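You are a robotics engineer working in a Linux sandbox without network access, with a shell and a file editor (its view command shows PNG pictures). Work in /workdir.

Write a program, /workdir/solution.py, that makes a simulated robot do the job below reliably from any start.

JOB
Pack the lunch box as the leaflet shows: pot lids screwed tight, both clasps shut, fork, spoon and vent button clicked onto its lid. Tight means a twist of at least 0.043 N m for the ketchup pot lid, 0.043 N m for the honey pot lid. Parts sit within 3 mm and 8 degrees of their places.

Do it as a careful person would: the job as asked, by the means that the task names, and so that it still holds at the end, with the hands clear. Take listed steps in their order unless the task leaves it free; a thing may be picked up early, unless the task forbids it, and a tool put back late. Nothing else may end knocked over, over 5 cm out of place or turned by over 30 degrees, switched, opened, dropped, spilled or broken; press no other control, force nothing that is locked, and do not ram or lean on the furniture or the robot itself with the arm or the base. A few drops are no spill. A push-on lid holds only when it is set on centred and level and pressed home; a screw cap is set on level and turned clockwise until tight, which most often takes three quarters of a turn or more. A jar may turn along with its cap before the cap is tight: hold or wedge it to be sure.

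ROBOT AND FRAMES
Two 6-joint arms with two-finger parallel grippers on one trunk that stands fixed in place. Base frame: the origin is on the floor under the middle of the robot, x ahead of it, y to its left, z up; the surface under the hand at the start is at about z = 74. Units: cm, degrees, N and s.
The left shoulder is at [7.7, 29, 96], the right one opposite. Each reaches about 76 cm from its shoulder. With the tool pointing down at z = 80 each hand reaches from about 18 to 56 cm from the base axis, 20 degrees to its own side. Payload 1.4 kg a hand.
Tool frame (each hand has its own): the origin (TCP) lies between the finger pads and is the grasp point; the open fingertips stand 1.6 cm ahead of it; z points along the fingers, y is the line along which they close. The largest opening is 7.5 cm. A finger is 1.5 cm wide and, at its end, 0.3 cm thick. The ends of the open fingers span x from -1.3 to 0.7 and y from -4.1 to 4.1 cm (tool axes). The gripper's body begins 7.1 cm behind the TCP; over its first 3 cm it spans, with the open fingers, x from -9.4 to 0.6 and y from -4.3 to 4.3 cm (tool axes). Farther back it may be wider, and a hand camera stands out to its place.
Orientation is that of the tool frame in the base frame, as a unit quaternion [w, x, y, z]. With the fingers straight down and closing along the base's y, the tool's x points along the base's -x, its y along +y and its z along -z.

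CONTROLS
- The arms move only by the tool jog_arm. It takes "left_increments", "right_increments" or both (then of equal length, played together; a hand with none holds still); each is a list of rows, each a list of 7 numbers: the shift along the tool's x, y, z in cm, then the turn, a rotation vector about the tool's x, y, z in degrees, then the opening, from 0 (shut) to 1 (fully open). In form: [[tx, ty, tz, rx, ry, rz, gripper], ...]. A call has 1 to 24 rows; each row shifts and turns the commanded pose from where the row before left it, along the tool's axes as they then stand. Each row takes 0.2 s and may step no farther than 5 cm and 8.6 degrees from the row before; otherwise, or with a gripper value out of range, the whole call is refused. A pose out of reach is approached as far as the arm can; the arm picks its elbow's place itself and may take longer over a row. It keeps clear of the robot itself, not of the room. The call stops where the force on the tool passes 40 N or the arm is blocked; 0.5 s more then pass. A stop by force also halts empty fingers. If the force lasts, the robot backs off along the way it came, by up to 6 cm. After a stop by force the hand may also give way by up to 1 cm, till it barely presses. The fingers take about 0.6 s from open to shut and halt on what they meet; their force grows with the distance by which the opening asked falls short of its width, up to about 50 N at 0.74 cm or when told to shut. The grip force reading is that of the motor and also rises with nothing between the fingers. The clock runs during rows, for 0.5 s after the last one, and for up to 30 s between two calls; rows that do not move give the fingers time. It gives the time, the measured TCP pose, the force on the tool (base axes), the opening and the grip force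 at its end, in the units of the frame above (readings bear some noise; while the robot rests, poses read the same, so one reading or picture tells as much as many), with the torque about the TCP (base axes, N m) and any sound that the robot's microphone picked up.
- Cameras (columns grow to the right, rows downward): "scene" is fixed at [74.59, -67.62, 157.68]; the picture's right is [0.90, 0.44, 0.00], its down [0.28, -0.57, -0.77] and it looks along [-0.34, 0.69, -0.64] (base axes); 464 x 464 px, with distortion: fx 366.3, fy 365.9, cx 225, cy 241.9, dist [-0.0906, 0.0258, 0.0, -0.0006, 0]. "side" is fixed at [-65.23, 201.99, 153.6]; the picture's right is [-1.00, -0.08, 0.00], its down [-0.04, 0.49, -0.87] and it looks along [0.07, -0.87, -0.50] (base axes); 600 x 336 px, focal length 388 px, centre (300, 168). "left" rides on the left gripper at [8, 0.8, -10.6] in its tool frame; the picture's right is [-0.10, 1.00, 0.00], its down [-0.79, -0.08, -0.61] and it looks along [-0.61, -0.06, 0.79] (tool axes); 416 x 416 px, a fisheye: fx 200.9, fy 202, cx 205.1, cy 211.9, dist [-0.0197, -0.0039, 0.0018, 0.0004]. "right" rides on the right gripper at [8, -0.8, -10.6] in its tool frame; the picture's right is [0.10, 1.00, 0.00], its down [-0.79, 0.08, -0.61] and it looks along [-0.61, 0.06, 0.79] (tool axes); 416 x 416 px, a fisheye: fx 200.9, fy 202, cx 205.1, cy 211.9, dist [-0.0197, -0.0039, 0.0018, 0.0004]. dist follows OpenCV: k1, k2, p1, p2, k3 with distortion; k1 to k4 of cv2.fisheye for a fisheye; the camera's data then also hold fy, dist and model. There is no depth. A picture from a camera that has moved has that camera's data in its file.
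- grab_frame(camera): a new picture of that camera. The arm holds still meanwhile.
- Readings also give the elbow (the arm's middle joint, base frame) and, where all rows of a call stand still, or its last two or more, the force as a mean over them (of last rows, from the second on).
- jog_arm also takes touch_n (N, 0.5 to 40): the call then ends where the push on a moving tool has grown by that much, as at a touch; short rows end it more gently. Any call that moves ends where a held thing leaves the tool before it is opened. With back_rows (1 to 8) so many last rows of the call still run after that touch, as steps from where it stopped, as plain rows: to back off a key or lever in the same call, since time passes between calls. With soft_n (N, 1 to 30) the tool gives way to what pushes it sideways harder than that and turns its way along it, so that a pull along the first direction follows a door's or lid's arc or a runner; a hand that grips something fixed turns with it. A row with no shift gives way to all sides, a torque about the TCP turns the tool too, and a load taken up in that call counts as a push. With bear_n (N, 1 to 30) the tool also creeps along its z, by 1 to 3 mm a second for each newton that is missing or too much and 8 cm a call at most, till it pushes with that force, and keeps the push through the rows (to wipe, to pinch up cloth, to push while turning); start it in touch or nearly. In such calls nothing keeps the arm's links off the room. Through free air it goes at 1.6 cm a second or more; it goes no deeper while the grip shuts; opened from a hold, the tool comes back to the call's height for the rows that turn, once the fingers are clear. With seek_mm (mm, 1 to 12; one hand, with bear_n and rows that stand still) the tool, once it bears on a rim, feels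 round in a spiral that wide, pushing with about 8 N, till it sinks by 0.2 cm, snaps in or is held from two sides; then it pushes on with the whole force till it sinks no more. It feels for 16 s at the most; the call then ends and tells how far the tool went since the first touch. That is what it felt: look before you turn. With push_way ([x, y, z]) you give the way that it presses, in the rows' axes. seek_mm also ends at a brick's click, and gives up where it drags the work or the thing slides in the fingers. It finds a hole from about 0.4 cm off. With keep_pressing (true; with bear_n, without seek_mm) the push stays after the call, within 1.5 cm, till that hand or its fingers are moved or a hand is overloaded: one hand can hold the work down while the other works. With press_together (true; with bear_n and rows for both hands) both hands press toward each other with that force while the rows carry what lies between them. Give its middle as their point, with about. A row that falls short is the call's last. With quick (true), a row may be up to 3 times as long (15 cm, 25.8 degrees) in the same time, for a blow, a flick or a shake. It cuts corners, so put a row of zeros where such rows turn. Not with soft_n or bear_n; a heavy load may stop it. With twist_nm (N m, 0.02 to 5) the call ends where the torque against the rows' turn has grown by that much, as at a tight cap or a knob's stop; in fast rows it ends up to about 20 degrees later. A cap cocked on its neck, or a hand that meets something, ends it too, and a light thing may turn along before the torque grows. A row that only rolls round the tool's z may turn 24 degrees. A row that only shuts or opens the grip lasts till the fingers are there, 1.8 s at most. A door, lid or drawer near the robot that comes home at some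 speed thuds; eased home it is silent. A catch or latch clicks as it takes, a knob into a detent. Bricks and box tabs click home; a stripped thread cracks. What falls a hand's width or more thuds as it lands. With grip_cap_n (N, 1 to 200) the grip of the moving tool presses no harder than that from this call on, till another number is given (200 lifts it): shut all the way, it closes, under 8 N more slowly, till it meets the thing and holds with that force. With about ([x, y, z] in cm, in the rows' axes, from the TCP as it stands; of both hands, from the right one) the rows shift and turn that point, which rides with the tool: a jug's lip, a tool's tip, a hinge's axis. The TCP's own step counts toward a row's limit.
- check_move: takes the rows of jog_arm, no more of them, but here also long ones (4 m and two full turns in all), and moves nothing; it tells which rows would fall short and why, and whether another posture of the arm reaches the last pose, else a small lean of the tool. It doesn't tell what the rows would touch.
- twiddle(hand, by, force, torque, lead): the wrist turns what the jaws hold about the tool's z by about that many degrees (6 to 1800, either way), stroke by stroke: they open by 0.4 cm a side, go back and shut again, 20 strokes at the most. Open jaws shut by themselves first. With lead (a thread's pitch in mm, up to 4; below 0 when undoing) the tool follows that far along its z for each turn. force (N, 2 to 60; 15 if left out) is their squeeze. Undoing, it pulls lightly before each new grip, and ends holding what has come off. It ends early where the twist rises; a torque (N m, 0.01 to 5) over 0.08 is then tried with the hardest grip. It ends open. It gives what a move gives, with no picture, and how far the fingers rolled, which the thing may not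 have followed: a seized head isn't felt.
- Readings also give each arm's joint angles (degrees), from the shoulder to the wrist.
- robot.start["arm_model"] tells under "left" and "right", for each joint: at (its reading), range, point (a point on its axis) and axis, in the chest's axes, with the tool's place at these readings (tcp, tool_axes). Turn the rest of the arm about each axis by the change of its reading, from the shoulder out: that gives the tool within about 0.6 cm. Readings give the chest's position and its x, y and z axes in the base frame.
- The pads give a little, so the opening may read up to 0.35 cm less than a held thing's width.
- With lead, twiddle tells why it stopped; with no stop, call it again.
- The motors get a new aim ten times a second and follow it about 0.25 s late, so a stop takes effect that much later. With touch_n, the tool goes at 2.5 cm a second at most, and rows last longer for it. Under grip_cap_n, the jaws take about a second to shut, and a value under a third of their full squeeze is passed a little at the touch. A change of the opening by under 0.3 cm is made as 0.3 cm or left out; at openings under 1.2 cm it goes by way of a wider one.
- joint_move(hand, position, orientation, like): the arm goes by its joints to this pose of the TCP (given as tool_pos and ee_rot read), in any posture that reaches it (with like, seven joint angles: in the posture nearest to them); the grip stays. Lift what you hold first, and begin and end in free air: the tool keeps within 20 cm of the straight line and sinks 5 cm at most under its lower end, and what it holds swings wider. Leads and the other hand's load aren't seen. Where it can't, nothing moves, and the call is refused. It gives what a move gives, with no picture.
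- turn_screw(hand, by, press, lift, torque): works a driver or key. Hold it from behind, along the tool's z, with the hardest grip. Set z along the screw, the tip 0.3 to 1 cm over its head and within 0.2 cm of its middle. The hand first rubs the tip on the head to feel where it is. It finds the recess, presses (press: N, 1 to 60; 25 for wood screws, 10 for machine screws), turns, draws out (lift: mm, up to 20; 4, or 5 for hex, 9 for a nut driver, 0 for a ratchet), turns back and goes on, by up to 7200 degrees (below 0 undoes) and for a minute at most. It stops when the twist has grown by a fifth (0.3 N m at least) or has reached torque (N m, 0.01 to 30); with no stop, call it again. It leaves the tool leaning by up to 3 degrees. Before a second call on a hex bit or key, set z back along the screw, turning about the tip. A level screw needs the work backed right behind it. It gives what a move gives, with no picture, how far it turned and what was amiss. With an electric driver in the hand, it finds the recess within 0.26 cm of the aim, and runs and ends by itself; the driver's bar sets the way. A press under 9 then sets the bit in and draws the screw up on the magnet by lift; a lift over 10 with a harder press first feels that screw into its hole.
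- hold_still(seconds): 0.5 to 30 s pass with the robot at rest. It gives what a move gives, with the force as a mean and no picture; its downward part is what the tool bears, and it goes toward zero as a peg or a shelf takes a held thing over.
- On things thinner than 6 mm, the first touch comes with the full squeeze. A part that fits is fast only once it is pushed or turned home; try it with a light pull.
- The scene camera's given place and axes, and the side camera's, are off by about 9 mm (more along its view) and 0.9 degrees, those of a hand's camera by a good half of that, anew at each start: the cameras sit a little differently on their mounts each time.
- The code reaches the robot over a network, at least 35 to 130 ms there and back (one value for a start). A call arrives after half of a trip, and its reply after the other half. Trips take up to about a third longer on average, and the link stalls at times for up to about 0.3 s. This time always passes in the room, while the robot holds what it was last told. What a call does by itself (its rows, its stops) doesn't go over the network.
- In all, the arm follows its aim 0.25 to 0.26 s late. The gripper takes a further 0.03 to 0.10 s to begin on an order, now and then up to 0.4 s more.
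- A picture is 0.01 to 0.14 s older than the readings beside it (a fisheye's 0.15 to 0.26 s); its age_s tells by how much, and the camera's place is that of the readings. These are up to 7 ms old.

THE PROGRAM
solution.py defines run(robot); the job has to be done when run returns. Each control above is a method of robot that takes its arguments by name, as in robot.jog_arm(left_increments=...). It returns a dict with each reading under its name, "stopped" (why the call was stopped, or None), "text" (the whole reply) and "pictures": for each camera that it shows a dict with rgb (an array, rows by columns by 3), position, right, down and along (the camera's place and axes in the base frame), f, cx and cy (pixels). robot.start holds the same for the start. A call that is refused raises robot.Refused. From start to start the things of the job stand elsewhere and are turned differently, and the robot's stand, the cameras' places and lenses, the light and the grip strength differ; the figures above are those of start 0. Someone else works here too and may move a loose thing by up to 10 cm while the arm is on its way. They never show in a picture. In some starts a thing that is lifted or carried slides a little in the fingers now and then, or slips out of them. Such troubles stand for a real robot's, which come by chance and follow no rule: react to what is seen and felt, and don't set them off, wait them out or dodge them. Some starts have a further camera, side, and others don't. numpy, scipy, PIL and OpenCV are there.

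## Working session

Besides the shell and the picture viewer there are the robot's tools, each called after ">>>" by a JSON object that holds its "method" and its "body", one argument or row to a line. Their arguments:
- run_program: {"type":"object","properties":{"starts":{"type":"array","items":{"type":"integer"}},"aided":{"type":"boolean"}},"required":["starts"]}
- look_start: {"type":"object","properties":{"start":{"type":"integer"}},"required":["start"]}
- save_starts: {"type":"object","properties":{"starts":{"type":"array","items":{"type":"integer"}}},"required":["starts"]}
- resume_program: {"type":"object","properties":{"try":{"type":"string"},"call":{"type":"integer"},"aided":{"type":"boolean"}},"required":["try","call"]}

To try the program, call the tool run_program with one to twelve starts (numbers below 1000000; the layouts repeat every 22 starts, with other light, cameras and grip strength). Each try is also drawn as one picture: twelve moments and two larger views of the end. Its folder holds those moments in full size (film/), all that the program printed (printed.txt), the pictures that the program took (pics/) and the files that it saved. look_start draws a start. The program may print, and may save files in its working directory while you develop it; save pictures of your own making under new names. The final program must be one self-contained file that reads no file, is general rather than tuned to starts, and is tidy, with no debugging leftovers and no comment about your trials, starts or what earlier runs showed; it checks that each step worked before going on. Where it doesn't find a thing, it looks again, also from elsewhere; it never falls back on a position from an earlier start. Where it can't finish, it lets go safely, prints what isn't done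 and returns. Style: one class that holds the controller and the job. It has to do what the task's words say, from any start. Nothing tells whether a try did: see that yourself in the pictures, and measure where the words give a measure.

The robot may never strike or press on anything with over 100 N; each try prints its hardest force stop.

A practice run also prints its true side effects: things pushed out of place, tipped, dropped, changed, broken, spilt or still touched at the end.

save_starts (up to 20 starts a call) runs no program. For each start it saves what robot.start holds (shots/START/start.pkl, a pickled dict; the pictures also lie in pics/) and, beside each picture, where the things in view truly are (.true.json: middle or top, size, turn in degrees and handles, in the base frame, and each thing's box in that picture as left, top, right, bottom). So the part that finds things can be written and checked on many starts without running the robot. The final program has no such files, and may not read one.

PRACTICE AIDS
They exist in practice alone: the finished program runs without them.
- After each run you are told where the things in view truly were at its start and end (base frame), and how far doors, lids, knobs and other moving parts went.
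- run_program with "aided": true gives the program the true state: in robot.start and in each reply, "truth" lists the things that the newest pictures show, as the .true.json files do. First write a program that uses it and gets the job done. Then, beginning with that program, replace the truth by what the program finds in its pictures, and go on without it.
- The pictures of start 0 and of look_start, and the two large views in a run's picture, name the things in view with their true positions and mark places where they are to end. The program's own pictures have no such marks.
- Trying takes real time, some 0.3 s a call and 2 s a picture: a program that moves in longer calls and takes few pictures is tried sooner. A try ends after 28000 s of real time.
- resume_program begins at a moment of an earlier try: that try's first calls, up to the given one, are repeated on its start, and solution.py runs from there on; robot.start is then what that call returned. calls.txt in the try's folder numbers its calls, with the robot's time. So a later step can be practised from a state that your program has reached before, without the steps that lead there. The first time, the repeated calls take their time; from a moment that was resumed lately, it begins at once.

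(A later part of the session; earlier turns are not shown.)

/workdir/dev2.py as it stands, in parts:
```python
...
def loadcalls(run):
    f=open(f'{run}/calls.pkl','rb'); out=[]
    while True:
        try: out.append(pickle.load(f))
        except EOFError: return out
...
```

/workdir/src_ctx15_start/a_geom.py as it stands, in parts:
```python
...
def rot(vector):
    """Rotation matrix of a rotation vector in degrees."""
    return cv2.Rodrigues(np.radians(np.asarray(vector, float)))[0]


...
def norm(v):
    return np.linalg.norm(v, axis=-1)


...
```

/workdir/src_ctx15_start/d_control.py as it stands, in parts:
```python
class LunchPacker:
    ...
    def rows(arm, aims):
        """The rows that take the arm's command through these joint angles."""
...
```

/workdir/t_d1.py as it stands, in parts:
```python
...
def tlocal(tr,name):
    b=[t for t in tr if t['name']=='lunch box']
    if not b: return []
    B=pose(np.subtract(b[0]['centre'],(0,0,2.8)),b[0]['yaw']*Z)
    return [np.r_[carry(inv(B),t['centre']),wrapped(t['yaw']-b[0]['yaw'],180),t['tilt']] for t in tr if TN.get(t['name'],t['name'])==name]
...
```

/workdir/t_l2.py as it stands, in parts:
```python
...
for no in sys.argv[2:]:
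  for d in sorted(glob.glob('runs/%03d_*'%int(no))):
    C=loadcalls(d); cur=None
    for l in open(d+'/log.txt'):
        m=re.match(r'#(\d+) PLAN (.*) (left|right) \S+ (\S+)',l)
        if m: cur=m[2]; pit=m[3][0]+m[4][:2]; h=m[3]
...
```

```bash
cd /workdir && grep -n "PLAN cheese" runs/054_start45/log.txt; awk '/PLAN cheese/{f=1} f{print} /END cheese/{if(f)exit}' runs/054_start45/log.txt | cut -c1-170; cat t_tk.py t_x.py
```

```text
41:#118 PLAN cheese right 0.05 0.00 1.50
189:#509 PLAN cheese right 0.93 7.00 1.50
#118 PLAN cheese right 0.05 0.00 1.50
#121 locate cheese [-.10 -.04 -.00 .01 .14 -3.08] 0.02 1.00 0.23
#124 down [0.01 -.08 .10 .28 -.41 -.04]
#125 picked [0.03 -.04 .09 .34 -.47 .01] 3.16 2.30
#128 measure cheese [0.03 .01 .04 .16 .26 .07] 0.97 0.25
#135 locate cheese [0.01 -.05 -.12 .01 .44 2.63] 0.01 0.98 0.22
#135 PLAN box right 0.25 7.00 1.50
#142 down [0.08 .12 .08 .09 -.33 .21]
#143 picked [0.03 .09 .13 .00 -.20 .21] 0.27 27.30
#147 box at [0.16 -.32 -.00 .02 -.01 .26]
#147 SAVED box
#147 PLAN divider right 1.04 14.00 1.50
#149 locate divider [-.05 -.06 .00 -.52 .41 -.13] 0.06 0.91 0.21
#154 down [-.03 .16 .25 .04 -.05 .07]
#155 picked [0.02 .12 .33 .01 -.18 .06] 0.34 29.30
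#158 measure divider [0.08 .01 .00 .00 .29 .09] 0.95 0.18
#164 askew [-.31 .18 5.65 .49 .44 21.7]
#166 under rim [-.08 .01 4.58 -.41 -.33 21.6]
#170 measure divider [-.03 .01 .00 -.09 -.43 .01] 0.93 0.17
#174 aligned [-.04 .05 4.42 .58 .22 .04]
#177 rib [0.11 -.01 3.84 .31 -.49 -.00]
#178 put [-.00 .01 -.04 -.20 .21 -.23] 78.49 1.50
#183 inspect divider [0.03 .13 .02 -.27 -.27 -.14] 0.90 0.22 (np.float32(0.7935912), np.float32(269.821))
#183 inspect divider [0.03 .13 .02 -.27 -.27 -.14] 0.90 0.22 (np.float32(1.0), np.float32(198.0))
#183 END divider 0.25 [0.01 .15 .02 -.27 -.27 -.14] [-3.88 -.08 .40 .00 .00]
#183 SAVED divider
#183 PLAN divider right 1.07 14.00 1.50
#185 locate divider [0.01 .03 -.03 .17 .38 .04] 0.07 0.92 0.27
#188 down [-.10 .07 .01 .14 .61 -.23]
#189 picked [-.15 .05 -.00 .14 .70 -.23] 0.34 29.30
#192 measure divider [0.15 .02 -.00 -.14 .87 -.02] 0.97 0.19
#197 askew [-.26 .19 5.44 1.05 .35 22.1]
#199 under rim [0.02 -.08 4.57 -.08 -.43 22.2]
#204 measure divider [-.00 .01 .00 -.05 -.06 -.02] 0.96 0.18
#210 aligned [-.05 .08 4.45 .89 .18 .14]
#213 rib [0.04 .04 3.79 .49 -.25 .08]
#214 put [0.05 .05 -.01 .13 -.37 .01] 99.19 1.50
#219 inspect divider [-.11 -.02 -.00 .15 1.84 -.16] 0.94 0.20 (np.float32(0.8034876), np.float32(270.77533))
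#219 inspect divider [-.11 -.02 -.00 .15 1.84 -.16] 0.94 0.20 (np.float32(0.8611296), np.float32(272.11694))
#219 END divider 0.14 [0.03 -.03 -.01 .15 1.84 -.16] [-3.88 -.08 .40 .00 .00] [3.91 -.02 .40 .00 .00]
#219 SAVED ice pack
#219 PLAN ice pack right 4.08 28.00 1.50
#222 locate ice pack [-.08 -.00 -.00 -.36 .18 .13] 0.17 1.00 0.15
#227 down [-.09 .04 -.14 -.03 .59 .20]
#228 picked [0.16 -.00 .09 -.15 .04 .19] 4.15 16.00
#232 measure ice pack [0.02 .03 -.07 -.37 .67 -.46] 0.97 0.32
#235 slid? [0.00 -.02 -.08 .71 -.03 -.27] 0.73 0.72
#235 measure ice pack [-.01 -.00 -.01 .44 -.37 -.19] 0.69 0.26
#235 anew [0.09 -.12 .05 .59 -.23 -.10]
#239 hangs [-.00 .03 .04 .88 -.00 -.18]
#239 put [-.00 .03 1.04 .88 -.00 -.18] 85.28 0
#244 inspect ice pack [-.01 .19 .04 -.00 -1.19 -.61] 0.99 0.33 (np.float32(0.77770793), np.float32(225.53531))
#244 inspect ice pack [-.01 .19 .04 -.00 -1.19 -.61] 0.99 0.33 (np.float32(1.0), np.float32(211.0))
#244 END ice pack 0.68 [-.03 .19 .04 -.00 -1.19 -.61] [-7.83 .14 .40 .00 .00]
#244 SAVED bread
#244 PLAN bread right 0.82 14.00 1.50
#246 locate bread [-.06 .02 -.02 2.01 3.25 .27] 8.95 0.97 0.37
#250 down [0.13 .06 -.00 -.35 -.01 .28]
#251 picked [0.18 .13 .02 -.35 .01 .31] 3.26 1.30
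#255 measure bread [-.03 .00 .06 1.01 -.21 .42] 0.90 0.47
#259 slid? [-.17 .03 .12 .45 -.79 -.37] 0.74 0.69
#259 measure bread [-.06 .03 .01 -.04 -.84 -.07] 0.75 0.47
#259 anew [-.24 .20 .73 .97 .53 .16]
#263 hangs [-.00 -.04 .14 .33 -.14 .22]
#263 put [-.00 -.04 .34 .33 -.14 .22] 65.00 0
#268 inspect bread [0.00 -.10 -.00 -.92 1.19 .73] 0.89 0.40 (np.float32(0.7794258), np.float32(228.37177))
#268 inspect bread [0.00 -.10 -.00 -.92 1.19 .73] 0.89 0.40 (np.float32(0.98317635), np.float32(209.41656))
#268 END bread 0.31 [0.02 -.09 -.00 -.92 1.19 .73] [-7.77 -.15 1.80 -179.0 .00]
#268 SAVED bread
#268 PLAN bread right 0.87 14.00 1.50
#271 locate bread [0.02 -.08 -.06 -.03 .54 -.37] 0.11 0.96 0.34
#277 down [0.16 .04 .12 .16 -.54 .00]
#278 picked [0.15 .10 .15 .29 -.47 -.04] 3.26 0.50
#282 measure bread [0.06 .01 .05 .31 -1.50 .61] 0.92 0.44
#286 slid? [0.11 -.07 -.19 1.08 1.21 -1.05] 0.86 0.72
#286 measure bread [0.11 -.07 -.19 1.08 1.21 -1.05] 0.88 0.37
#286 anew [-.10 .03 .67 -1.27 -.32 .87]
#294 hangs [-.14 .15 .21 -1.59 -.53 -.10]
#301 hangs [0.03 .05 .20 -1.88 -.84 -.13]
#301 put [0.03 .05 .40 -1.88 -.84 -.13] 60.76 0
#306 inspect bread [-.18 .27 .04 -1.24 .08 .49] 0.96 0.39 (np.float32(0.8193335), np.float32(248.25806))
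#306 inspect bread [-.18 .27 .04 -1.24 .08 .49] 0.96 0.39 (np.float32(0.98538077), np.float32(208.90073))
#306 END bread 1.21 [-.18 .29 .04 -1.24 .08 .49] [-7.77 -.15 1.80 -179.0 .00] [-8.05 .19 3.40 -180.0 .00]
#306 PLAN bread left 0.45 7.00 1.04
#309 inspect bread [0.05 -.07 .02 -.01 -.01 -1.00] 0.92 0.22 (np.float32(0.9158116), np.float32(270.16443))
#313 down [-.06 -.06 .04 .17 .34 -.31]
#314 picked [-.04 -.07 .08 .19 .27 -.32] 3.26 2.10
#317 measure bread [-.05 -.04 .12 .20 -1.59 .36] 0.94 0.28
#322 measure bread [-.03 .00 .00 -.32 -.51 .07] 0.90 0.39
#322 anew [0.15 .19 .76 .56 .13 -.02]
#329 hangs [0.23 .39 .66 1.08 -.00 -.03]
#336 hangs [0.09 .11 .26 .20 .42 -.03]
#339 hangs [0.21 .37 .22 .73 .16 -.05]
#351 hangs [0.03 -.05 .51 -.25 .61 -.00]
#358 hangs [-.09 -.18 .44 -.48 .89 -.02]
#366 hangs [0.13 .23 .78 .29 .53 -.04]
#366 put [0.13 .23 .98 .29 .53 -.04] 55.97 0
#371 inspect bread [0.03 .52 -.11 1.53 .30 -.14] 0.96 0.37 (np.float32(0.9298084), np.float32(279.8723))
#371 inspect bread [0.03 .52 -.11 1.53 .30 -.14] 0.96 0.37 (np.float32(0.9794719), np.float32(212.54541))
#371 END bread 1.78 [0.04 .50 -.11 1.53 .30 -.14] [-7.86 -.17 1.80 -180.0 .00] [-7.92 .53 3.40 -180.0 .00]
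#371 PLAN bread left 0.49 7.00 1.24
#373 inspect bread [-.01 -.01 .01 .12 -.04 .02] 0.96 0.37 (np.float32(0.9352435), np.float32(283.37878))
#377 down [0.09 -.08 .22 -.38 -.42 .25]
#378 picked [0.09 -.08 .35 -.36 -.40 .23] 3.06 2.90
#381 measure bread [-.02 -.03 .11 -.29 -1.63 .13] 0.95 0.38
#384 measure bread [-.03 -.01 .00 .38 -.50 .10] 0.82 0.38
#384 anew [0.15 .24 .76 1.37 -.87 -.35]
#390 hangs [0.01 -.10 .19 .46 -.46 -.18]
#402 hangs [0.03 -.03 .33 .54 -.45 -.16]
#405 hangs [-.03 -.15 .28 .28 -.31 -.11]
#410 hangs [-.06 -.26 -.00 -.24 -.14 -.13]
#421 hangs [0.16 .27 -.06 .85 -.53 -.14]
#432 hangs [0.00 -.10 .01 .03 -.19 -.16]
#432 put [0.00 -.10 .21 .03 -.19 -.16] 59.20 0
#437 inspect bread [-.01 -.15 -.12 1.37 .03 -.20] 0.91 0.40 (np.float32(0.887672), np.float32(259.20023))
#437 inspect bread [-.01 -.15 -.12 1.37 .03 -.20] 0.91 0.40 (np.float32(0.96327424), np.float32(214.81015))
#437 END bread 0.61 [-.01 -.17 -.12 1.37 .03 -.20] [-7.86 -.17 1.80 -180.0 .00] [-7.96 -.20 3.40 -180.0 .00]
#437 SAVED purple cup
#437 PLAN purple cup right 1.30 0.00 1.50
#440 locate purple cup [0.02 -.04 .15 -.25 -.55 2.79] 0.25 0.96 0.39
#443 down [0.12 .10 .06 -.15 -.47 .07]
#445 picked [0.07 .09 .07 -.23 -.42 .08] 4.59 3.70
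#448 measure purple cup [0.08 .02 .00 -.41 -.31 .77] 0.99 0.36
#452 measure purple cup [0.01 .01 -.01 -.10 -.02 .33] 0.88 0.42
#452 anew [-.29 .25 .44 1.07 .80 -.60]
#460 hangs [0.03 -.01 .03 .35 .08 .08]
#460 put [0.03 -.01 .23 .35 .08 .08] 83.31 0
#465 inspect purple cup [-.03 -.04 .13 .10 .92 -.05] 0.95 0.33 (np.float32(0.8263548), np.float32(242.12195))
#465 inspect purple cup [-.03 -.04 .13 .10 .92 -.05] 0.95 0.33 (np.float32(0.9747381), np.float32(272.92667))
#465 END purple cup 0.18 [-.01 -.04 .13 .10 .92 -.05] [-.07 -3.71 .40 -167.0 .00]
#465 SAVED pink cup
#466 PLAN pink cup right 1.43 7.00 1.50
#468 locate pink cup [0.03 -.20 .10 -2.26 -2.32 -.45] 18.14 0.90 0.36
#471 down [0.14 .10 .13 -.29 -.11 .07]
#473 picked [0.15 .09 .13 -.33 -.10 -.08] 4.59 4.70
#476 measure pink cup [0.11 .02 .02 -.08 .61 .73] 1.00 0.29
#479 slid? [0.05 -.01 -.12 .23 1.12 .80] 0.73 0.73
#479 measure pink cup [-.02 .01 -.03 -.24 .02 .37] 0.73 0.33
#479 anew [-.29 .18 .57 .61 .90 -.08]
#489 hangs [-.13 .17 .41 .77 .47 -.11]
#494 hangs [-.08 .06 .11 .51 .16 -.10]
#498 hangs [-.08 .09 .17 .49 .23 -.08]
#504 hangs [-.02 -.01 .10 .34 .12 -.04]
#504 put [-.02 -.01 .30 .34 .12 -.04] 72.16 0
#509 inspect pink cup [0.04 -.06 .13 .66 -.39 -.71] 0.93 0.33 (np.float32(0.9876355), np.float32(359.49933))
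#509 inspect pink cup [0.04 -.06 .13 .66 -.39 -.71] 0.93 0.33 (np.float32(0.9805488), np.float32(267.68982))
#509 END pink cup 0.29 [0.03 -.08 .13 .66 -.39 -.71] [-.08 3.47 .40 -23.0 .00]
#509 SAVED cheese
#509 PLAN cheese right 0.93 7.00 1.50
#511 locate cheese [0.04 -.03 .00 -.06 .03 .08] 0.05 0.99 0.20
#515 down [0.21 -.02 .29 -.10 -.56 -.10]
#516 picked [0.15 .03 .25 -.05 -.33 -.12] 3.09 5.50
#519 measure cheese [-.01 .04 -.06 -.49 .27 -.15] 0.91 0.49
#522 measure cheese [0.00 .03 .00 -.29 .04 .01] 0.85 0.50
#522 anew [-.11 .20 .41 .51 .77 .22]
#531 hangs [0.08 -.07 -.15 -.14 .11 .01]
#534 hangs [0.03 .00 -.13 -.06 .17 -.03]
#534 put [0.03 .00 .67 -.06 .17 -.03] 90.11 0
#539 inspect cheese [-.36 -.10 .04 1.09 .98 -1.12] 0.79 0.31 (np.float32(0.7709808), np.float32(221.27148))
#539 inspect cheese [-.36 -.10 .04 1.09 .98 -1.12] 0.79 0.31 (np.float32(0.9771606), np.float32(286.30804))
#539 END cheese 1.33 [-.34 -.14 .04 1.09 .98 -1.12] [-.36 -3.78 .80 -119.0 .00]
"""t_tk.py RUN name a b: true track in the box frame"""
from dev2 import *
C=loadcalls('runs/'+sys.argv[1])
for i,(n,k,r) in enumerate(C):
    tr=r.get('truth') or []
    b=[t for t in tr if t['name']=='lunch box']
    if b and int(sys.argv[3])<=i<=int(sys.argv[4]):
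        B=pose(np.subtract(b[0]['centre'],(0,0,2.8)),b[0]['yaw']*Z)
        print(i,n[:4],b[0]['centre'][:2],b[0]['yaw'],[(t['centre'],np.round(carry(inv(B),t['centre']),2).tolist(),t['yaw'],t['tilt']) for t in tr if sys.argv[2] in t['name']])
from dev2 import *
C=loadcalls('runs/'+sys.argv[1]); h=sys.argv[4]
for i,(n,k,r) in enumerate(C):
    if int(sys.argv[2])<=i<=int(sys.argv[3]):
        print(i,n[:4],[(len(b) if hasattr(b,'__len__') else b) for a,b in k.items()],r.get(h+'_tool_pos'),np.delete(r.get(h+'_joint angles',[0]*3),2), r.get(h+'_width'),r.get(h+'_grasp_force'),r.get(h+'_wrist_force'),(r.get('stopped') or '')[:50])
```

```bash
cd /workdir && python3 - <<'E'
from dev2 import *
C=loadcalls('runs/054_start45'); h='left'; last=None
for i in range(322,368):
    n,k,r=C[i]
    if n!='jog_arm': continue
    q=np.delete(r[h+'_joint angles'],2); rows=np.array(k[h+'_increments'])
    if last is not None: print(i,(q-last).round(1),'r0 %.2f %.2f'%(norm(rows[0,:3]),norm(rows[0,3:6])),len(rows),np.round(r[h+'_tool_pos'],2),r[h+'_joint angles'][2])
    last=q
print(q)
E
```

```text
324 [ 0.   0.   0.2  0.1 -0.1 -0.2] r0 0.36 0.98 2 [43.71 -0.9  81.69] 0.0
325 [0.1 0.  0.4 0.  0.  0. ] r0 0.06 0.17 2 [43.51 -0.77 81.51] 0.0
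326 [ 0.   0.   0.1 -0.2  0.2  0. ] r0 0.44 1.05 2 [43.56 -0.8  81.49] 0.0
327 [ 0.   0.   0.  -0.1  0.   0. ] r0 0.09 0.18 2 [43.63 -0.81 81.49] 0.0
328 [ 0.   0.1  0.  -0.5  0.   0. ] r0 0.74 0.95 2 [43.73 -0.96 81.43] 0.0
329 [ 0.1 -0.1  0.   0.1 -0.1  0. ] r0 0.82 0.94 3 [43.7  -1.01 81.48] 0.0
330 [0.  0.  0.3 0.4 0.  0. ] r0 0.27 0.63 2 [43.43 -0.83 81.37] 0.0
331 [ 0.   0.  -0.1 -0.5  0.1  0. ] r0 0.29 0.69 2 [43.66 -0.94 81.39] 0.0
332 [-0.1  0.  -0.1  0.4 -0.1  0. ] r0 0.25 0.60 2 [43.58 -0.86 81.45] 0.0
333 [ 0.1  0.1 -0.1  0.2  0.   0. ] r0 0.81 0.90 2 [43.48 -0.85 81.37] 0.0
334 [-0.1  0.7  0.1  0.   0.   0. ] r0 0.52 0.58 2 [43.38 -0.67 80.81] 0.0
335 [ 0.   0.  -0.1  0.   0.   0. ] r0 0.08 0.10 2 [43.39 -0.69 80.82] 0.0
336 [ 0.  -0.1 -0.2  0.1  0.   0. ] r0 0.87 1.20 3 [43.49 -0.78 81.04] 0.0
337 [ 0.   0.  -0.1  0.   0.   0. ] r0 0.06 0.10 2 [43.49 -0.78 81.05] 0.0
338 [ 0.   0.1  0.3 -0.8 -0.1  0. ] r0 0.42 0.48 2 [43.57 -0.89 80.83] 0.0
339 [ 0.  -0.1 -0.3  0.2  0.1  0. ] r0 0.54 0.84 3 [43.72 -0.93 81.01] 0.0
340 [ 0.   0.   0.   0.4 -0.1  0. ] r0 0.32 0.76 2 [43.59 -0.81 81.02] 0.0
341 [-0.1  0.   0.2  0.3  0.   0. ] r0 0.10 0.23 2 [43.41 -0.65 80.92] 0.0
342 [ 0.1  0.   0.  -0.3  0.1  0. ] r0 0.34 0.82 2 [43.5  -0.77 80.94] 0.0
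343 [0.  0.  0.1 0.4 0.  0. ] r0 0.21 0.51 2 [43.31 -0.68 80.9 ] 0.0
344 [ 0.1  0.  -0.2 -0.1  0.   0. ] r0 0.27 0.63 2 [43.41 -0.76 81.  ] 0.0
345 [ 0.   0.  -0.6 -0.4  0.   0. ] r0 0.05 0.15 2 [43.79 -1.06 81.29] 0.0
346 [-0.1  0.   0.1  1.   0.   0. ] r0 0.45 1.08 2 [43.43 -0.78 81.26] 0.0
347 [0.1 0.  0.  0.  0.  0. ] r0 0.23 0.55 2 [43.42 -0.77 81.24] 0.0
348 [-0.1  0.  -0.7  0.   0.1  0. ] r0 0.10 0.24 2 [43.72 -0.99 81.54] 0.0
349 [-0.1  0.   0.1  0.5 -0.1  0. ] r0 0.41 0.98 2 [43.56 -0.76 81.52] 0.0
350 [ 0.1  0.1  0.4 -0.3 -0.1  0. ] r0 0.86 1.01 2 [43.4  -0.73 81.23] 0.0
351 [ 0.1 -0.1  0.   0.1  0.1  0. ] r0 0.83 1.04 3 [43.34 -0.75 81.3 ] 0.0
352 [-0.1  0.   0.1  0.   0.   0. ] r0 0.13 0.43 2 [43.39 -0.69 81.3 ] 0.0
353 [ 0.   0.   0.8 -0.6  0.   0. ] r0 0.09 0.22 2 [43.24 -0.58 80.89] 0.0
354 [0.1 0.  0.1 0.  0.  0. ] r0 0.13 0.29 2 [43.18 -0.6  80.87] 0.0
355 [-0.1  0.  -0.1  0.   0.   0. ] r0 0.07 0.18 2 [43.25 -0.63 80.95] 0.0
356 [0.1 0.  0.  0.  0.  0. ] r0 0.06 0.15 2 [43.25 -0.65 80.95] 0.0
357 [ 0.   0.  -0.1  0.   0.3  0. ] r0 0.06 0.16 2 [43.27 -0.65 80.96] 0.0
358 [ 0.   0.  -0.5  0.8 -0.1  0. ] r0 0.37 0.71 3 [43.23 -0.63 81.2 ] 0.0
359 [ 0.   0.  -0.6 -0.2  0.   0. ] r0 0.39 0.75 2 [43.47 -0.86 81.41] 0.0
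360 [ 0.   0.   0.   0.3 -0.1  0. ] r0 0.42 1.00 2 [43.38 -0.76 81.45] 0.0
361 [-0.1  0.   0.  -0.2  0.1  0. ] r0 0.21 0.50 2 [43.52 -0.75 81.43] 0.0
362 [ 0.1  0.   0.   0.3 -0.1  0. ] r0 0.21 0.50 2 [43.38 -0.76 81.44] 0.0
363 [ 0.1  0.  -0.8  0.4  0.1  0. ] r0 0.22 0.52 2 [43.52 -0.93 81.81] 0.0
364 [-0.1  0.   0.7 -0.1  0.   0. ] r0 0.17 0.31 2 [43.29 -0.69 81.48] 0.0
365 [ 0.1 -0.1 -0.3 -0.2  0.   0. ] r0 0.39 0.92 2 [43.48 -0.88 81.7 ] 0.0
366 [ 0.   0.1  0.1 -0.3  0.   0. ] r0 0.19 0.33 3 [43.55 -0.95 81.58] 0.0
367 [ 0.   0.   0.1 -0.3 -0.1  0. ] r0 0.14 0.15 3 [43.59 -0.98 81.52] 0.0
[38.3 57.4 56.1 58.1 92.9 25.4]
```

```bash
cd /workdir && cat > t_jit.py <<'E'
from dev2 import *
import glob,collections
A=[]
for d in sorted(glob.glob('runs/05[2-4]_*')):
    C=loadcalls(d)
    for i in range(2,len(C)):
        n,k,r=C[i]
        if n!='jog_arm' or C[i-1][0]!='jog_arm' or C[i-2][0]!='jog_arm' or r['stopped']: continue
        hs=[x for x in('left','right') if x+'_increments' in k]
        if len(hs)>1: continue
        h=hs[0]; rows=np.array(k[h+'_increments'])
        if len(rows)!=2 or len(C[i-1][1].get(h+'_increments',[]))!=2 or norm(rows[0,:3])>.3: continue
        q=np.delete(r[h+'_joint angles'],2); p=np.delete(C[i-1][2][h+'_joint angles'],2)
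        A.append((q[2],abs(q[2]-p[2]),abs(q[1]-p[1]),h=='left',q[3],q[1],int(d[5:8])*1000+int(d.split('start')[1])))
A=np.array(A)
for lo in range(35,115,5):
    m=(A[:,0]>=lo)&(A[:,0]<lo+5)
    if m.sum()>3: print(lo,m.sum(),'share>=.3: %.2f'%np.mean(A[m,1]>.25),'>=.5: %.2f'%np.mean(A[m,1]>.45),' left %.2f'%np.mean(A[m&(A[:,3]==1),1]>.25) if (m&(A[:,3]==1)).any() else '',' right %.2f'%np.mean(A[m&(A[:,3]==0),1]>.25))
m=A[:,0]<66
print([(int(s),int((m&(A[:,6]==s)).sum()),round(float(np.mean(A[m&(A[:,6]==s),1]>.25)),2)) for s in np.unique(A[m,6])])
E
python3 t_jit.py 2>/dev/null
```

```text
40 15 share>=.3: 0.33 >=.5: 0.27  left 0.29  right 1.00
45 23 share>=.3: 0.17 >=.5: 0.13  left 0.19  right 0.14
50 133 share>=.3: 0.22 >=.5: 0.11  left 0.41  right 0.19
55 302 share>=.3: 0.13 >=.5: 0.05  left 0.15  right 0.12
60 630 share>=.3: 0.08 >=.5: 0.02  left 0.07  right 0.08
65 579 share>=.3: 0.07 >=.5: 0.02  left 0.07  right 0.07
70 323 share>=.3: 0.06 >=.5: 0.02  left 0.07  right 0.05
75 421 share>=.3: 0.05 >=.5: 0.00  left 0.10  right 0.04
80 256 share>=.3: 0.04 >=.5: 0.01  left 0.09  right 0.02
85 156 share>=.3: 0.03 >=.5: 0.00  left 0.06  right 0.02
90 168 share>=.3: 0.04 >=.5: 0.01  left 0.07  right 0.03
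95 69 share>=.3: 0.00 >=.5: 0.00  left 0.00  right 0.00
100 51 share>=.3: 0.02 >=.5: 0.00  left 0.00  right 0.03
105 87 share>=.3: 0.00 >=.5: 0.00  left 0.00  right 0.00
110 59 share>=.3: 0.03 >=.5: 0.00  left 0.11  right 0.02
[(52000, 38, 0.0), (52001, 50, 0.1), (52003, 67, 0.1), (52004, 21, 0.0), (52005, 23, 0.09), (52006, 70, 0.09), (52007, 52, 0.1), (52008, 59, 0.07), (53024, 61, 0.21), (53031, 29, 0.03), (53032, 46, 0.13), (53033, 47, 0.17), (53034, 90, 0.03), (53035, 61, 0.03), (53036, 34, 0.09), (53037, 60, 0.1), (54038, 28, 0.11), (54039, 47, 0.17), (54040, 67, 0.15), (54041, 47, 0.09), (54042, 63, 0.17), (54043, 41, 0.24), (54044, 49, 0.08), (54045, 98, 0.16)]
```

```bash
cd /workdir && python3 - 2>/dev/null <<'E'
from dev2 import *
import glob,re
o=[]
for d in sorted(glob.glob('runs/054_*')):
    C=loadcalls(d); cur=None
    for l in open(d+'/log.txt'):
        m=re.match(r'#(\d+) PLAN (.*) (left|right) \S+ (\S+)',l)
        if m: cur=m[2]; h=m[3]
        m=re.match(r'#(\d+) put \[(.*?)\] (\S+)',l)
        if m and cur in ('ice pack','bread','purple cup','pink cup','cheese','tomato'):
            n=int(m[1]); a,b=C[n][2],C[n+1][2]; rows=np.array(C[n+1][1][h+'_increments'])
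            dd=np.subtract(b[h+'_tool_pos'],a[h+'_tool_pos'])
            o.append((norm(dd[:2]),d[-2:],cur[:3],float(m[3]),norm(rows[0,:3]),dd[2],a[h+'_width'],rows[0,6]*7.5,b[h+'_width']))
o.sort(reverse=True)
for x in o[:12]: print('%.2f %s %s q3 %.0f row %.2f dz %.2f w %.2f>%.2f>%.2f'%x)
print(np.median([x[0] for x in o]),len(o))
print([('%.2f>%.2f>%.2f'%x[6:]) for x in o if x[2]=='che'])
print([('%.2f>%.2f>%.2f'%x[6:]) for x in o if x[2]=='bre'])
E
python3 t_tk.py 054_start45 cheese 533 537;python3 t_tk.py 054_start45 purple 533 537
```

```text
0.31 45 bre q3 61 row 0.14 dz 0.27 w 3.30>3.75>3.81
0.29 38 bre q3 66 row 0.16 dz 0.26 w 3.08>3.75>3.76
0.16 39 ice q3 103 row 0.04 dz 0.04 w 4.14>4.52>4.53
0.14 41 ice q3 55 row 0.08 dz 0.13 w 4.12>4.50>4.54
0.14 40 bre q3 56 row 0.06 dz 0.02 w 3.07>3.75>3.78
0.09 41 che q3 66 row 0.12 dz 0.06 w 3.11>3.60>3.61
0.08 45 ice q3 85 row 0.03 dz 0.02 w 4.11>4.49>4.52
0.08 43 pin q3 74 row 0.04 dz 0.06 w 4.77>5.85>5.86
0.08 38 bre q3 56 row 0.17 dz 0.05 w 3.31>3.75>3.80
0.08 42 pin q3 55 row 0.04 dz 0.04 w 4.41>5.85>5.81
0.07 41 bre q3 55 row 0.05 dz -0.08 w 3.11>3.75>3.81
0.07 43 bre q3 86 row 0.09 dz 0.08 w 3.04>3.75>3.74
0.04123105625617583 59
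['3.11>3.60>3.61', '3.10>3.60>3.61', '3.12>3.60>3.65', '3.14>3.60>3.65', '3.09>3.60>3.60', '3.07>3.60>3.58', '3.17>3.60>3.56', '3.16>3.60>3.57']
['3.30>3.75>3.81', '3.08>3.75>3.76', '3.07>3.75>3.78', '3.31>3.75>3.80', '3.11>3.75>3.81', '3.04>3.75>3.74', '3.26>3.75>3.77', '3.11>3.75>3.71', '3.06>3.75>3.76', '3.26>3.75>3.78', '3.26>3.75>3.77', '3.08>3.75>3.77', '3.28>3.75>3.78', '3.42>3.80>3.81', '3.15>3.75>3.75', '3.47>3.85>3.87', '3.06>3.75>3.74', '3.29>3.75>3.80', '3.27>3.75>3.77']
533 jog_ [42.1, -7.1] -103.0 [([38.6, -6.2, 77.3], [-0.09, -3.61, 2.5], 138.0, 1)]
534 jog_ [42.1, -7.1] -103.0 [([38.6, -6.2, 77.3], [-0.09, -3.61, 2.5], 138.0, 1)]
535 jog_ [42.1, -7.1] -103.0 [([38.5, -5.9, 76.6], [-0.36, -3.78, 1.8], 138.0, 0)]
536 jog_ [42.1, -7.1] -103.0 [([38.5, -5.9, 76.6], [-0.36, -3.78, 1.8], 138.0, 0)]
537 grab [42.1, -7.1] -103.0 [([38.5, -5.9, 76.6], [-0.36, -3.78, 1.8], 138.0, 0)]
533 jog_ [42.1, -7.1] -103.0 [([38.5, -6.2, 76.5], [-0.07, -3.71, 1.7], 90.0, 0)]
534 jog_ [42.1, -7.1] -103.0 [([38.5, -6.2, 76.5], [-0.07, -3.71, 1.7], 90.0, 0)]
535 jog_ [42.1, -7.1] -103.0 [([38.6, -6.2, 76.5], [-0.09, -3.61, 1.7], 91.0, 0)]
536 jog_ [42.1, -7.1] -103.0 [([38.6, -6.2, 76.5], [-0.09, -3.61, 1.7], 91.0, 0)]
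537 grab [42.1, -7.1] -103.0 [([38.6, -6.2, 76.5], [-0.09, -3.61, 1.7], 91.0, 0)]
```

```bash
cd /workdir && cat > t_bl.py <<'E'
"""t_bl.py RUNNOS: box lid believed/true at aligned, sunk, put"""
from t_d1 import *
import re
vec=lambda s:np.array([float(x) for x in s.split()])
for no in sys.argv[1:]:
  for d in sorted(glob.glob('runs/%03d_*'%int(no))):
    C=loadcalls(d); cur=None
    for l in open(d+'/log.txt'):
        m=re.match(r'#(\d+) PLAN (.*) (left|right) \S+ (\S+)',l)
        if m: cur=m[2]; pit=m[3][0]+m[4][:2]; h=m[3]
        if cur!='box lid': continue
        m=re.match(r'#(\d+) (aligned|sunk|put) \[(.*?)\]',l)
        if m:
            n=int(m[1]); a=vec(m[3]); t=tlocal(C[n][2].get('truth',[]),cur)
            r=C[n][2]; w,*xyz=r[h+'_ee_rot']; R=Rotation.from_quat([*xyz,w]).as_matrix(); by=[t['yaw'] for t in r['truth'] if t['name']=='lunch box']
            tx=(rot(-by[0]*Z)@R[:,0])[:2].round(1) if by else ''
            print((d[5:].replace('_start','_')+' '+pit+' '+m[2][:4]+' bel %s true %s tx %s J6 %d'%(a[[0,1,2,5]],np.round(t[0],2) if t else '',tx,r[h+'_joint angles'][6])).replace('0.','.'))
        m=re.match(r'#(\d+) END box lid (\S+)',l)
        if m: print('   END',m[2])
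E
python3 t_bl.py 54 2>/dev/null
```

```text
054_38 l21 alig bel [.01 .03 .72 .  ] true [.  .  7.3 .  . ] tx [-.9 -. ] J6 -43
054_38 l21 sunk bel [-.    .04  .02 -.02] true [.  .  6.7 .  1. ] tx [-.9 -. ] J6 -43
054_38 l21 put bel [-.04  .04 -.12 -.02] true [.  .  6.6 .  . ] tx [-.9 -. ] J6 -43
   END 0.75
054_39 l14 alig bel [-.01 -.13  1.18  .1 ] true [ .09 -.18  7.8   .    .  ] tx [1. .] J6 -72
054_39 l14 sunk bel [-.02 -.02  .04  .07] true [ .04 -.09  6.8   .    1.  ] tx [1. .] J6 -72
054_39 l14 put bel [-.17  .07 -.16  .02] true [.  .  6.6 .  . ] tx [1. .] J6 -72
   END 0.36
054_40 l. alig bel [-.02  .11  1.19  .13] true [.09 .04 7.8  .   .  ] tx [ 1. -.] J6 103
054_40 l. sunk bel [-.   -.26  .15  .14] true [ .11 -.28  6.8   .    1.  ] tx [ 1. -.] J6 103
054_40 l. put bel [-.01 -.31  .13  .15] true [ .11 -.28  6.8   .    2.  ] tx [ 1. -.] J6 103
   END 1.52
054_40 r7. alig bel [ .08 -.03  .46  .06] true [.09 .04 7.1  1.   .  ] tx [1. .] J6 -25
054_40 r7. sunk bel [ .21 -.08  .11  .02] true [.32 .02 6.9  .   1.  ] tx [1. .] J6 -25
054_40 r7. put bel [ .25 -.09  .05  .02] true [.32 .02 6.8  .   1.  ] tx [1. .] J6 -25
   END 1.43
054_40 r7. alig bel [ .05 -.05  .75 -.12] true [.09 .04 7.4  .   1.  ] tx [1. .] J6 -24
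054_40 r7. sunk bel [ .04 -.1   .07 -.11] true [.09 .04 6.8  .   1.  ] tx [1. .] J6 -24
054_40 r7. put bel [ .05 -.15 -.15  .  ] true [.09 .04 6.6  .   .  ] tx [1. .] J6 -25
   END 0.35
054_41 l7. alig bel [ .1   .13  1.07 -.02] true [.1 .1 7.7 .  1. ] tx [-1. -.] J6 -50
054_41 l7. sunk bel [-.08 -.05  .02  .03] true [.  .  6.7 .  1. ] tx [-1. -.] J6 -50
054_41 l7. put bel [-.01 -.05 -.09 -.02] true [.1 .  6.6 .  . ] tx [-1. -.] J6 -50
   END 0.40
054_42 l14 alig bel [-.06 -.04  .43 -.03] true [-.04 -.09  7.2   .    1.  ] tx [-1. -.] J6 -24
054_42 l14 sunk bel [-.05 -.03  .04 -.02] true [-.04 -.09  6.7   .    1.  ] tx [-1. -.] J6 -24
054_42 l14 put bel [-.03 -.07 -.08 -.05] true [-.04 -.09  6.6   .    .  ] tx [-1. -.] J6 -24
   END 0.66
054_43 l7. alig bel [-.06 -.04  .85 -.17] true [ .   .   7.5 -1.   1. ] tx [ 1. -.] J6 -46
054_43 l7. sunk bel [ .08  .22  .2  -.21] true [ .1  .2  6.9 -1.   1. ] tx [ 1. -.] J6 -46
054_43 l7. put bel [ .04  .28  .08 -.22] true [ .1  .2  6.8 -1.   2. ] tx [ 1. -.] J6 -46
   END 1.49
054_43 l7. alig bel [-.08 -.06  1.    .1 ] true [-.1  .   7.7  .   . ] tx [1. .] J6 -46
054_43 l7. sunk bel [.01 .02 .06 .13] true [.  .  6.8 .  1. ] tx [1. .] J6 -46
054_43 l7. put bel [ .02  .02 -.12  .12] true [.  .  6.6 .  . ] tx [1. .] J6 -46
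   END 0.41
054_44 l7. alig bel [ .06  .07  .85 -.12] true [ .09 -.04  7.6   .    .  ] tx [-1.  .] J6 -27
054_44 l7. sunk bel [-.16  .    .04 -.11] true [-.04 -.09  6.8   .    1.  ] tx [-1.  .] J6 -27
054_44 l7. put bel [-.03  .06 -.13 -.08] true [ .09 -.04  6.6  -1.    .  ] tx [-1.  .] J6 -27
   END 0.71
054_45 l21 alig bel [-.03 -.02  .54  .05] true [-.07 -.12  7.2   .    .  ] tx [-.9  . ] J6 -55
054_45 l21 sunk bel [ .02  .01 -.02  .02] true [.  .  6.7 .  1. ] tx [-.9  . ] J6 -55
054_45 l21 put bel [ .   -.04 -.17  .06] true [-.1  -.02  6.6   .    .  ] tx [-.9  . ] J6 -55
   END 0.19
```

```bash
cd /workdir && cat t_sl.py | head -30; python3 t_sl.py 37 38 40 50 52 53 54 2>/dev/null | cut -c1-220
```

```text
"""t_sl.py RUNNOS: slip-outs and how the thing lay afterwards"""
from t_d1 import *
import re
for no in sys.argv[1:]:
  for d in sorted(glob.glob('runs/%03d_*'%int(no))):
    try: L=open(d+'/log.txt').read()
    except: continue
    C=None
    for m in re.finditer(r'#(\d+) TROUBLE the (.*?) has slipped out of the fingers (.*)',L):
        C=C or loadcalls(d); n=int(m[1]); name=m[2]
        def get(k): return [t for t in (C[min(k,len(C)-1)][2].get('truth') or []) if TN.get(t['name'],t['name'])==name]
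        r=C[n][2]; h=[x for x in ('left','right') if x+'_increments' in C[n][1]][0]
        a=get(n+2); P=np.array(r[h+'_tool_pos']); a=sorted(a,key=lambda t:norm(np.subtract(t['centre'],P)[:2]))[:1]
        b=[t for t in C[n][2].get('truth') or [] if t['name']=='lunch box']
        print(d[5:],n,name,'|',' '.join(x.split(':')[0] for x in m[3].split(' < ')[2:]),'| tool',P.round(0),[(t['centre'],t['tilt']) for t in a],'inbox' if a and b and beside('box',carry(inv(pose(b[0]['centre'],b[0]['yaw']*Z)),a[0]['centre']))<0 else '')
038_start4 449 pink cup | go lift fetch | tool [42.  2. 82.] [([45.2, 1.7, 76.5], 0)] inbox
038_start6 349 purple cup | go lift fetch | tool [ 35. -24.  80.] [([35.4, -21.6, 76.1], 0)] 
040_start11 664 honey pot lid | screw pack attempt | tool [33. -9. 80.] [([35.5, -10.6, 78.5], 0)] inbox
040_start12 268 bread | go lift fetch | tool [ 32. -29.  78.] [([32.1, -29.2, 75.6], 0)] 
040_start2 429 pink cup | nudge trim lay | tool [ 48. -13.  79.] [([50.5, -12.5, 76.5], 0)] inbox
050_start14 366 pink cup | nudge sink lay | tool [46.  2. 80.] [([46.7, 2.3, 76.5], 0)] inbox
050_start14 721 honey pot | go glide travel | tool [44. -7. 86.] [([44.1, -7.3, 76.9], 0)] inbox
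050_start15 387 bread | go lift fetch | tool [ 38. -41.  80.] [([37.7, -41.6, 75.6], 32)] 
050_start15 447 bread | send go lift | tool [ 37. -43.  80.] [([37.9, -42.4, 75.8], 90)] 
050_start18 421 pink cup | nudge sink lay | tool [46. -3. 80.] [([46.1, -2.9, 76.5], 0)] inbox
052_start0 132 tomato | go glide travel | tool [28. -4. 82.] [([29.8, -6.1, 76.2], 64)] 
052_start1 183 cheese | go glide travel | tool [35. -8. 84.] [([35.6, -9.5, 75.8], 0)] 
053_start33 667 honey pot lid | screw put pack | tool [ 36. -13.  80.] [([33.6, -10.9, 77.5], 81)] inbox
053_start33 802 honey pot lid | go lift fetch | tool [ 35. -14.  83.] [([33.1, -13.4, 77.6], 69)] inbox
053_start34 648 ketchup pot | go glide travel | tool [ 46. -10.  86.] [([43.7, -20.6, 76.5], 180)] 
054_start41 272 ice pack | go lift fetch | tool [ 47. -24.  80.] [([47.0, -23.7, 75.5], 0)] 
054_start41 410 bread | go lift fetch | tool [ 31. -30.  80.] [([30.7, -30.4, 75.3], 19)] 
```

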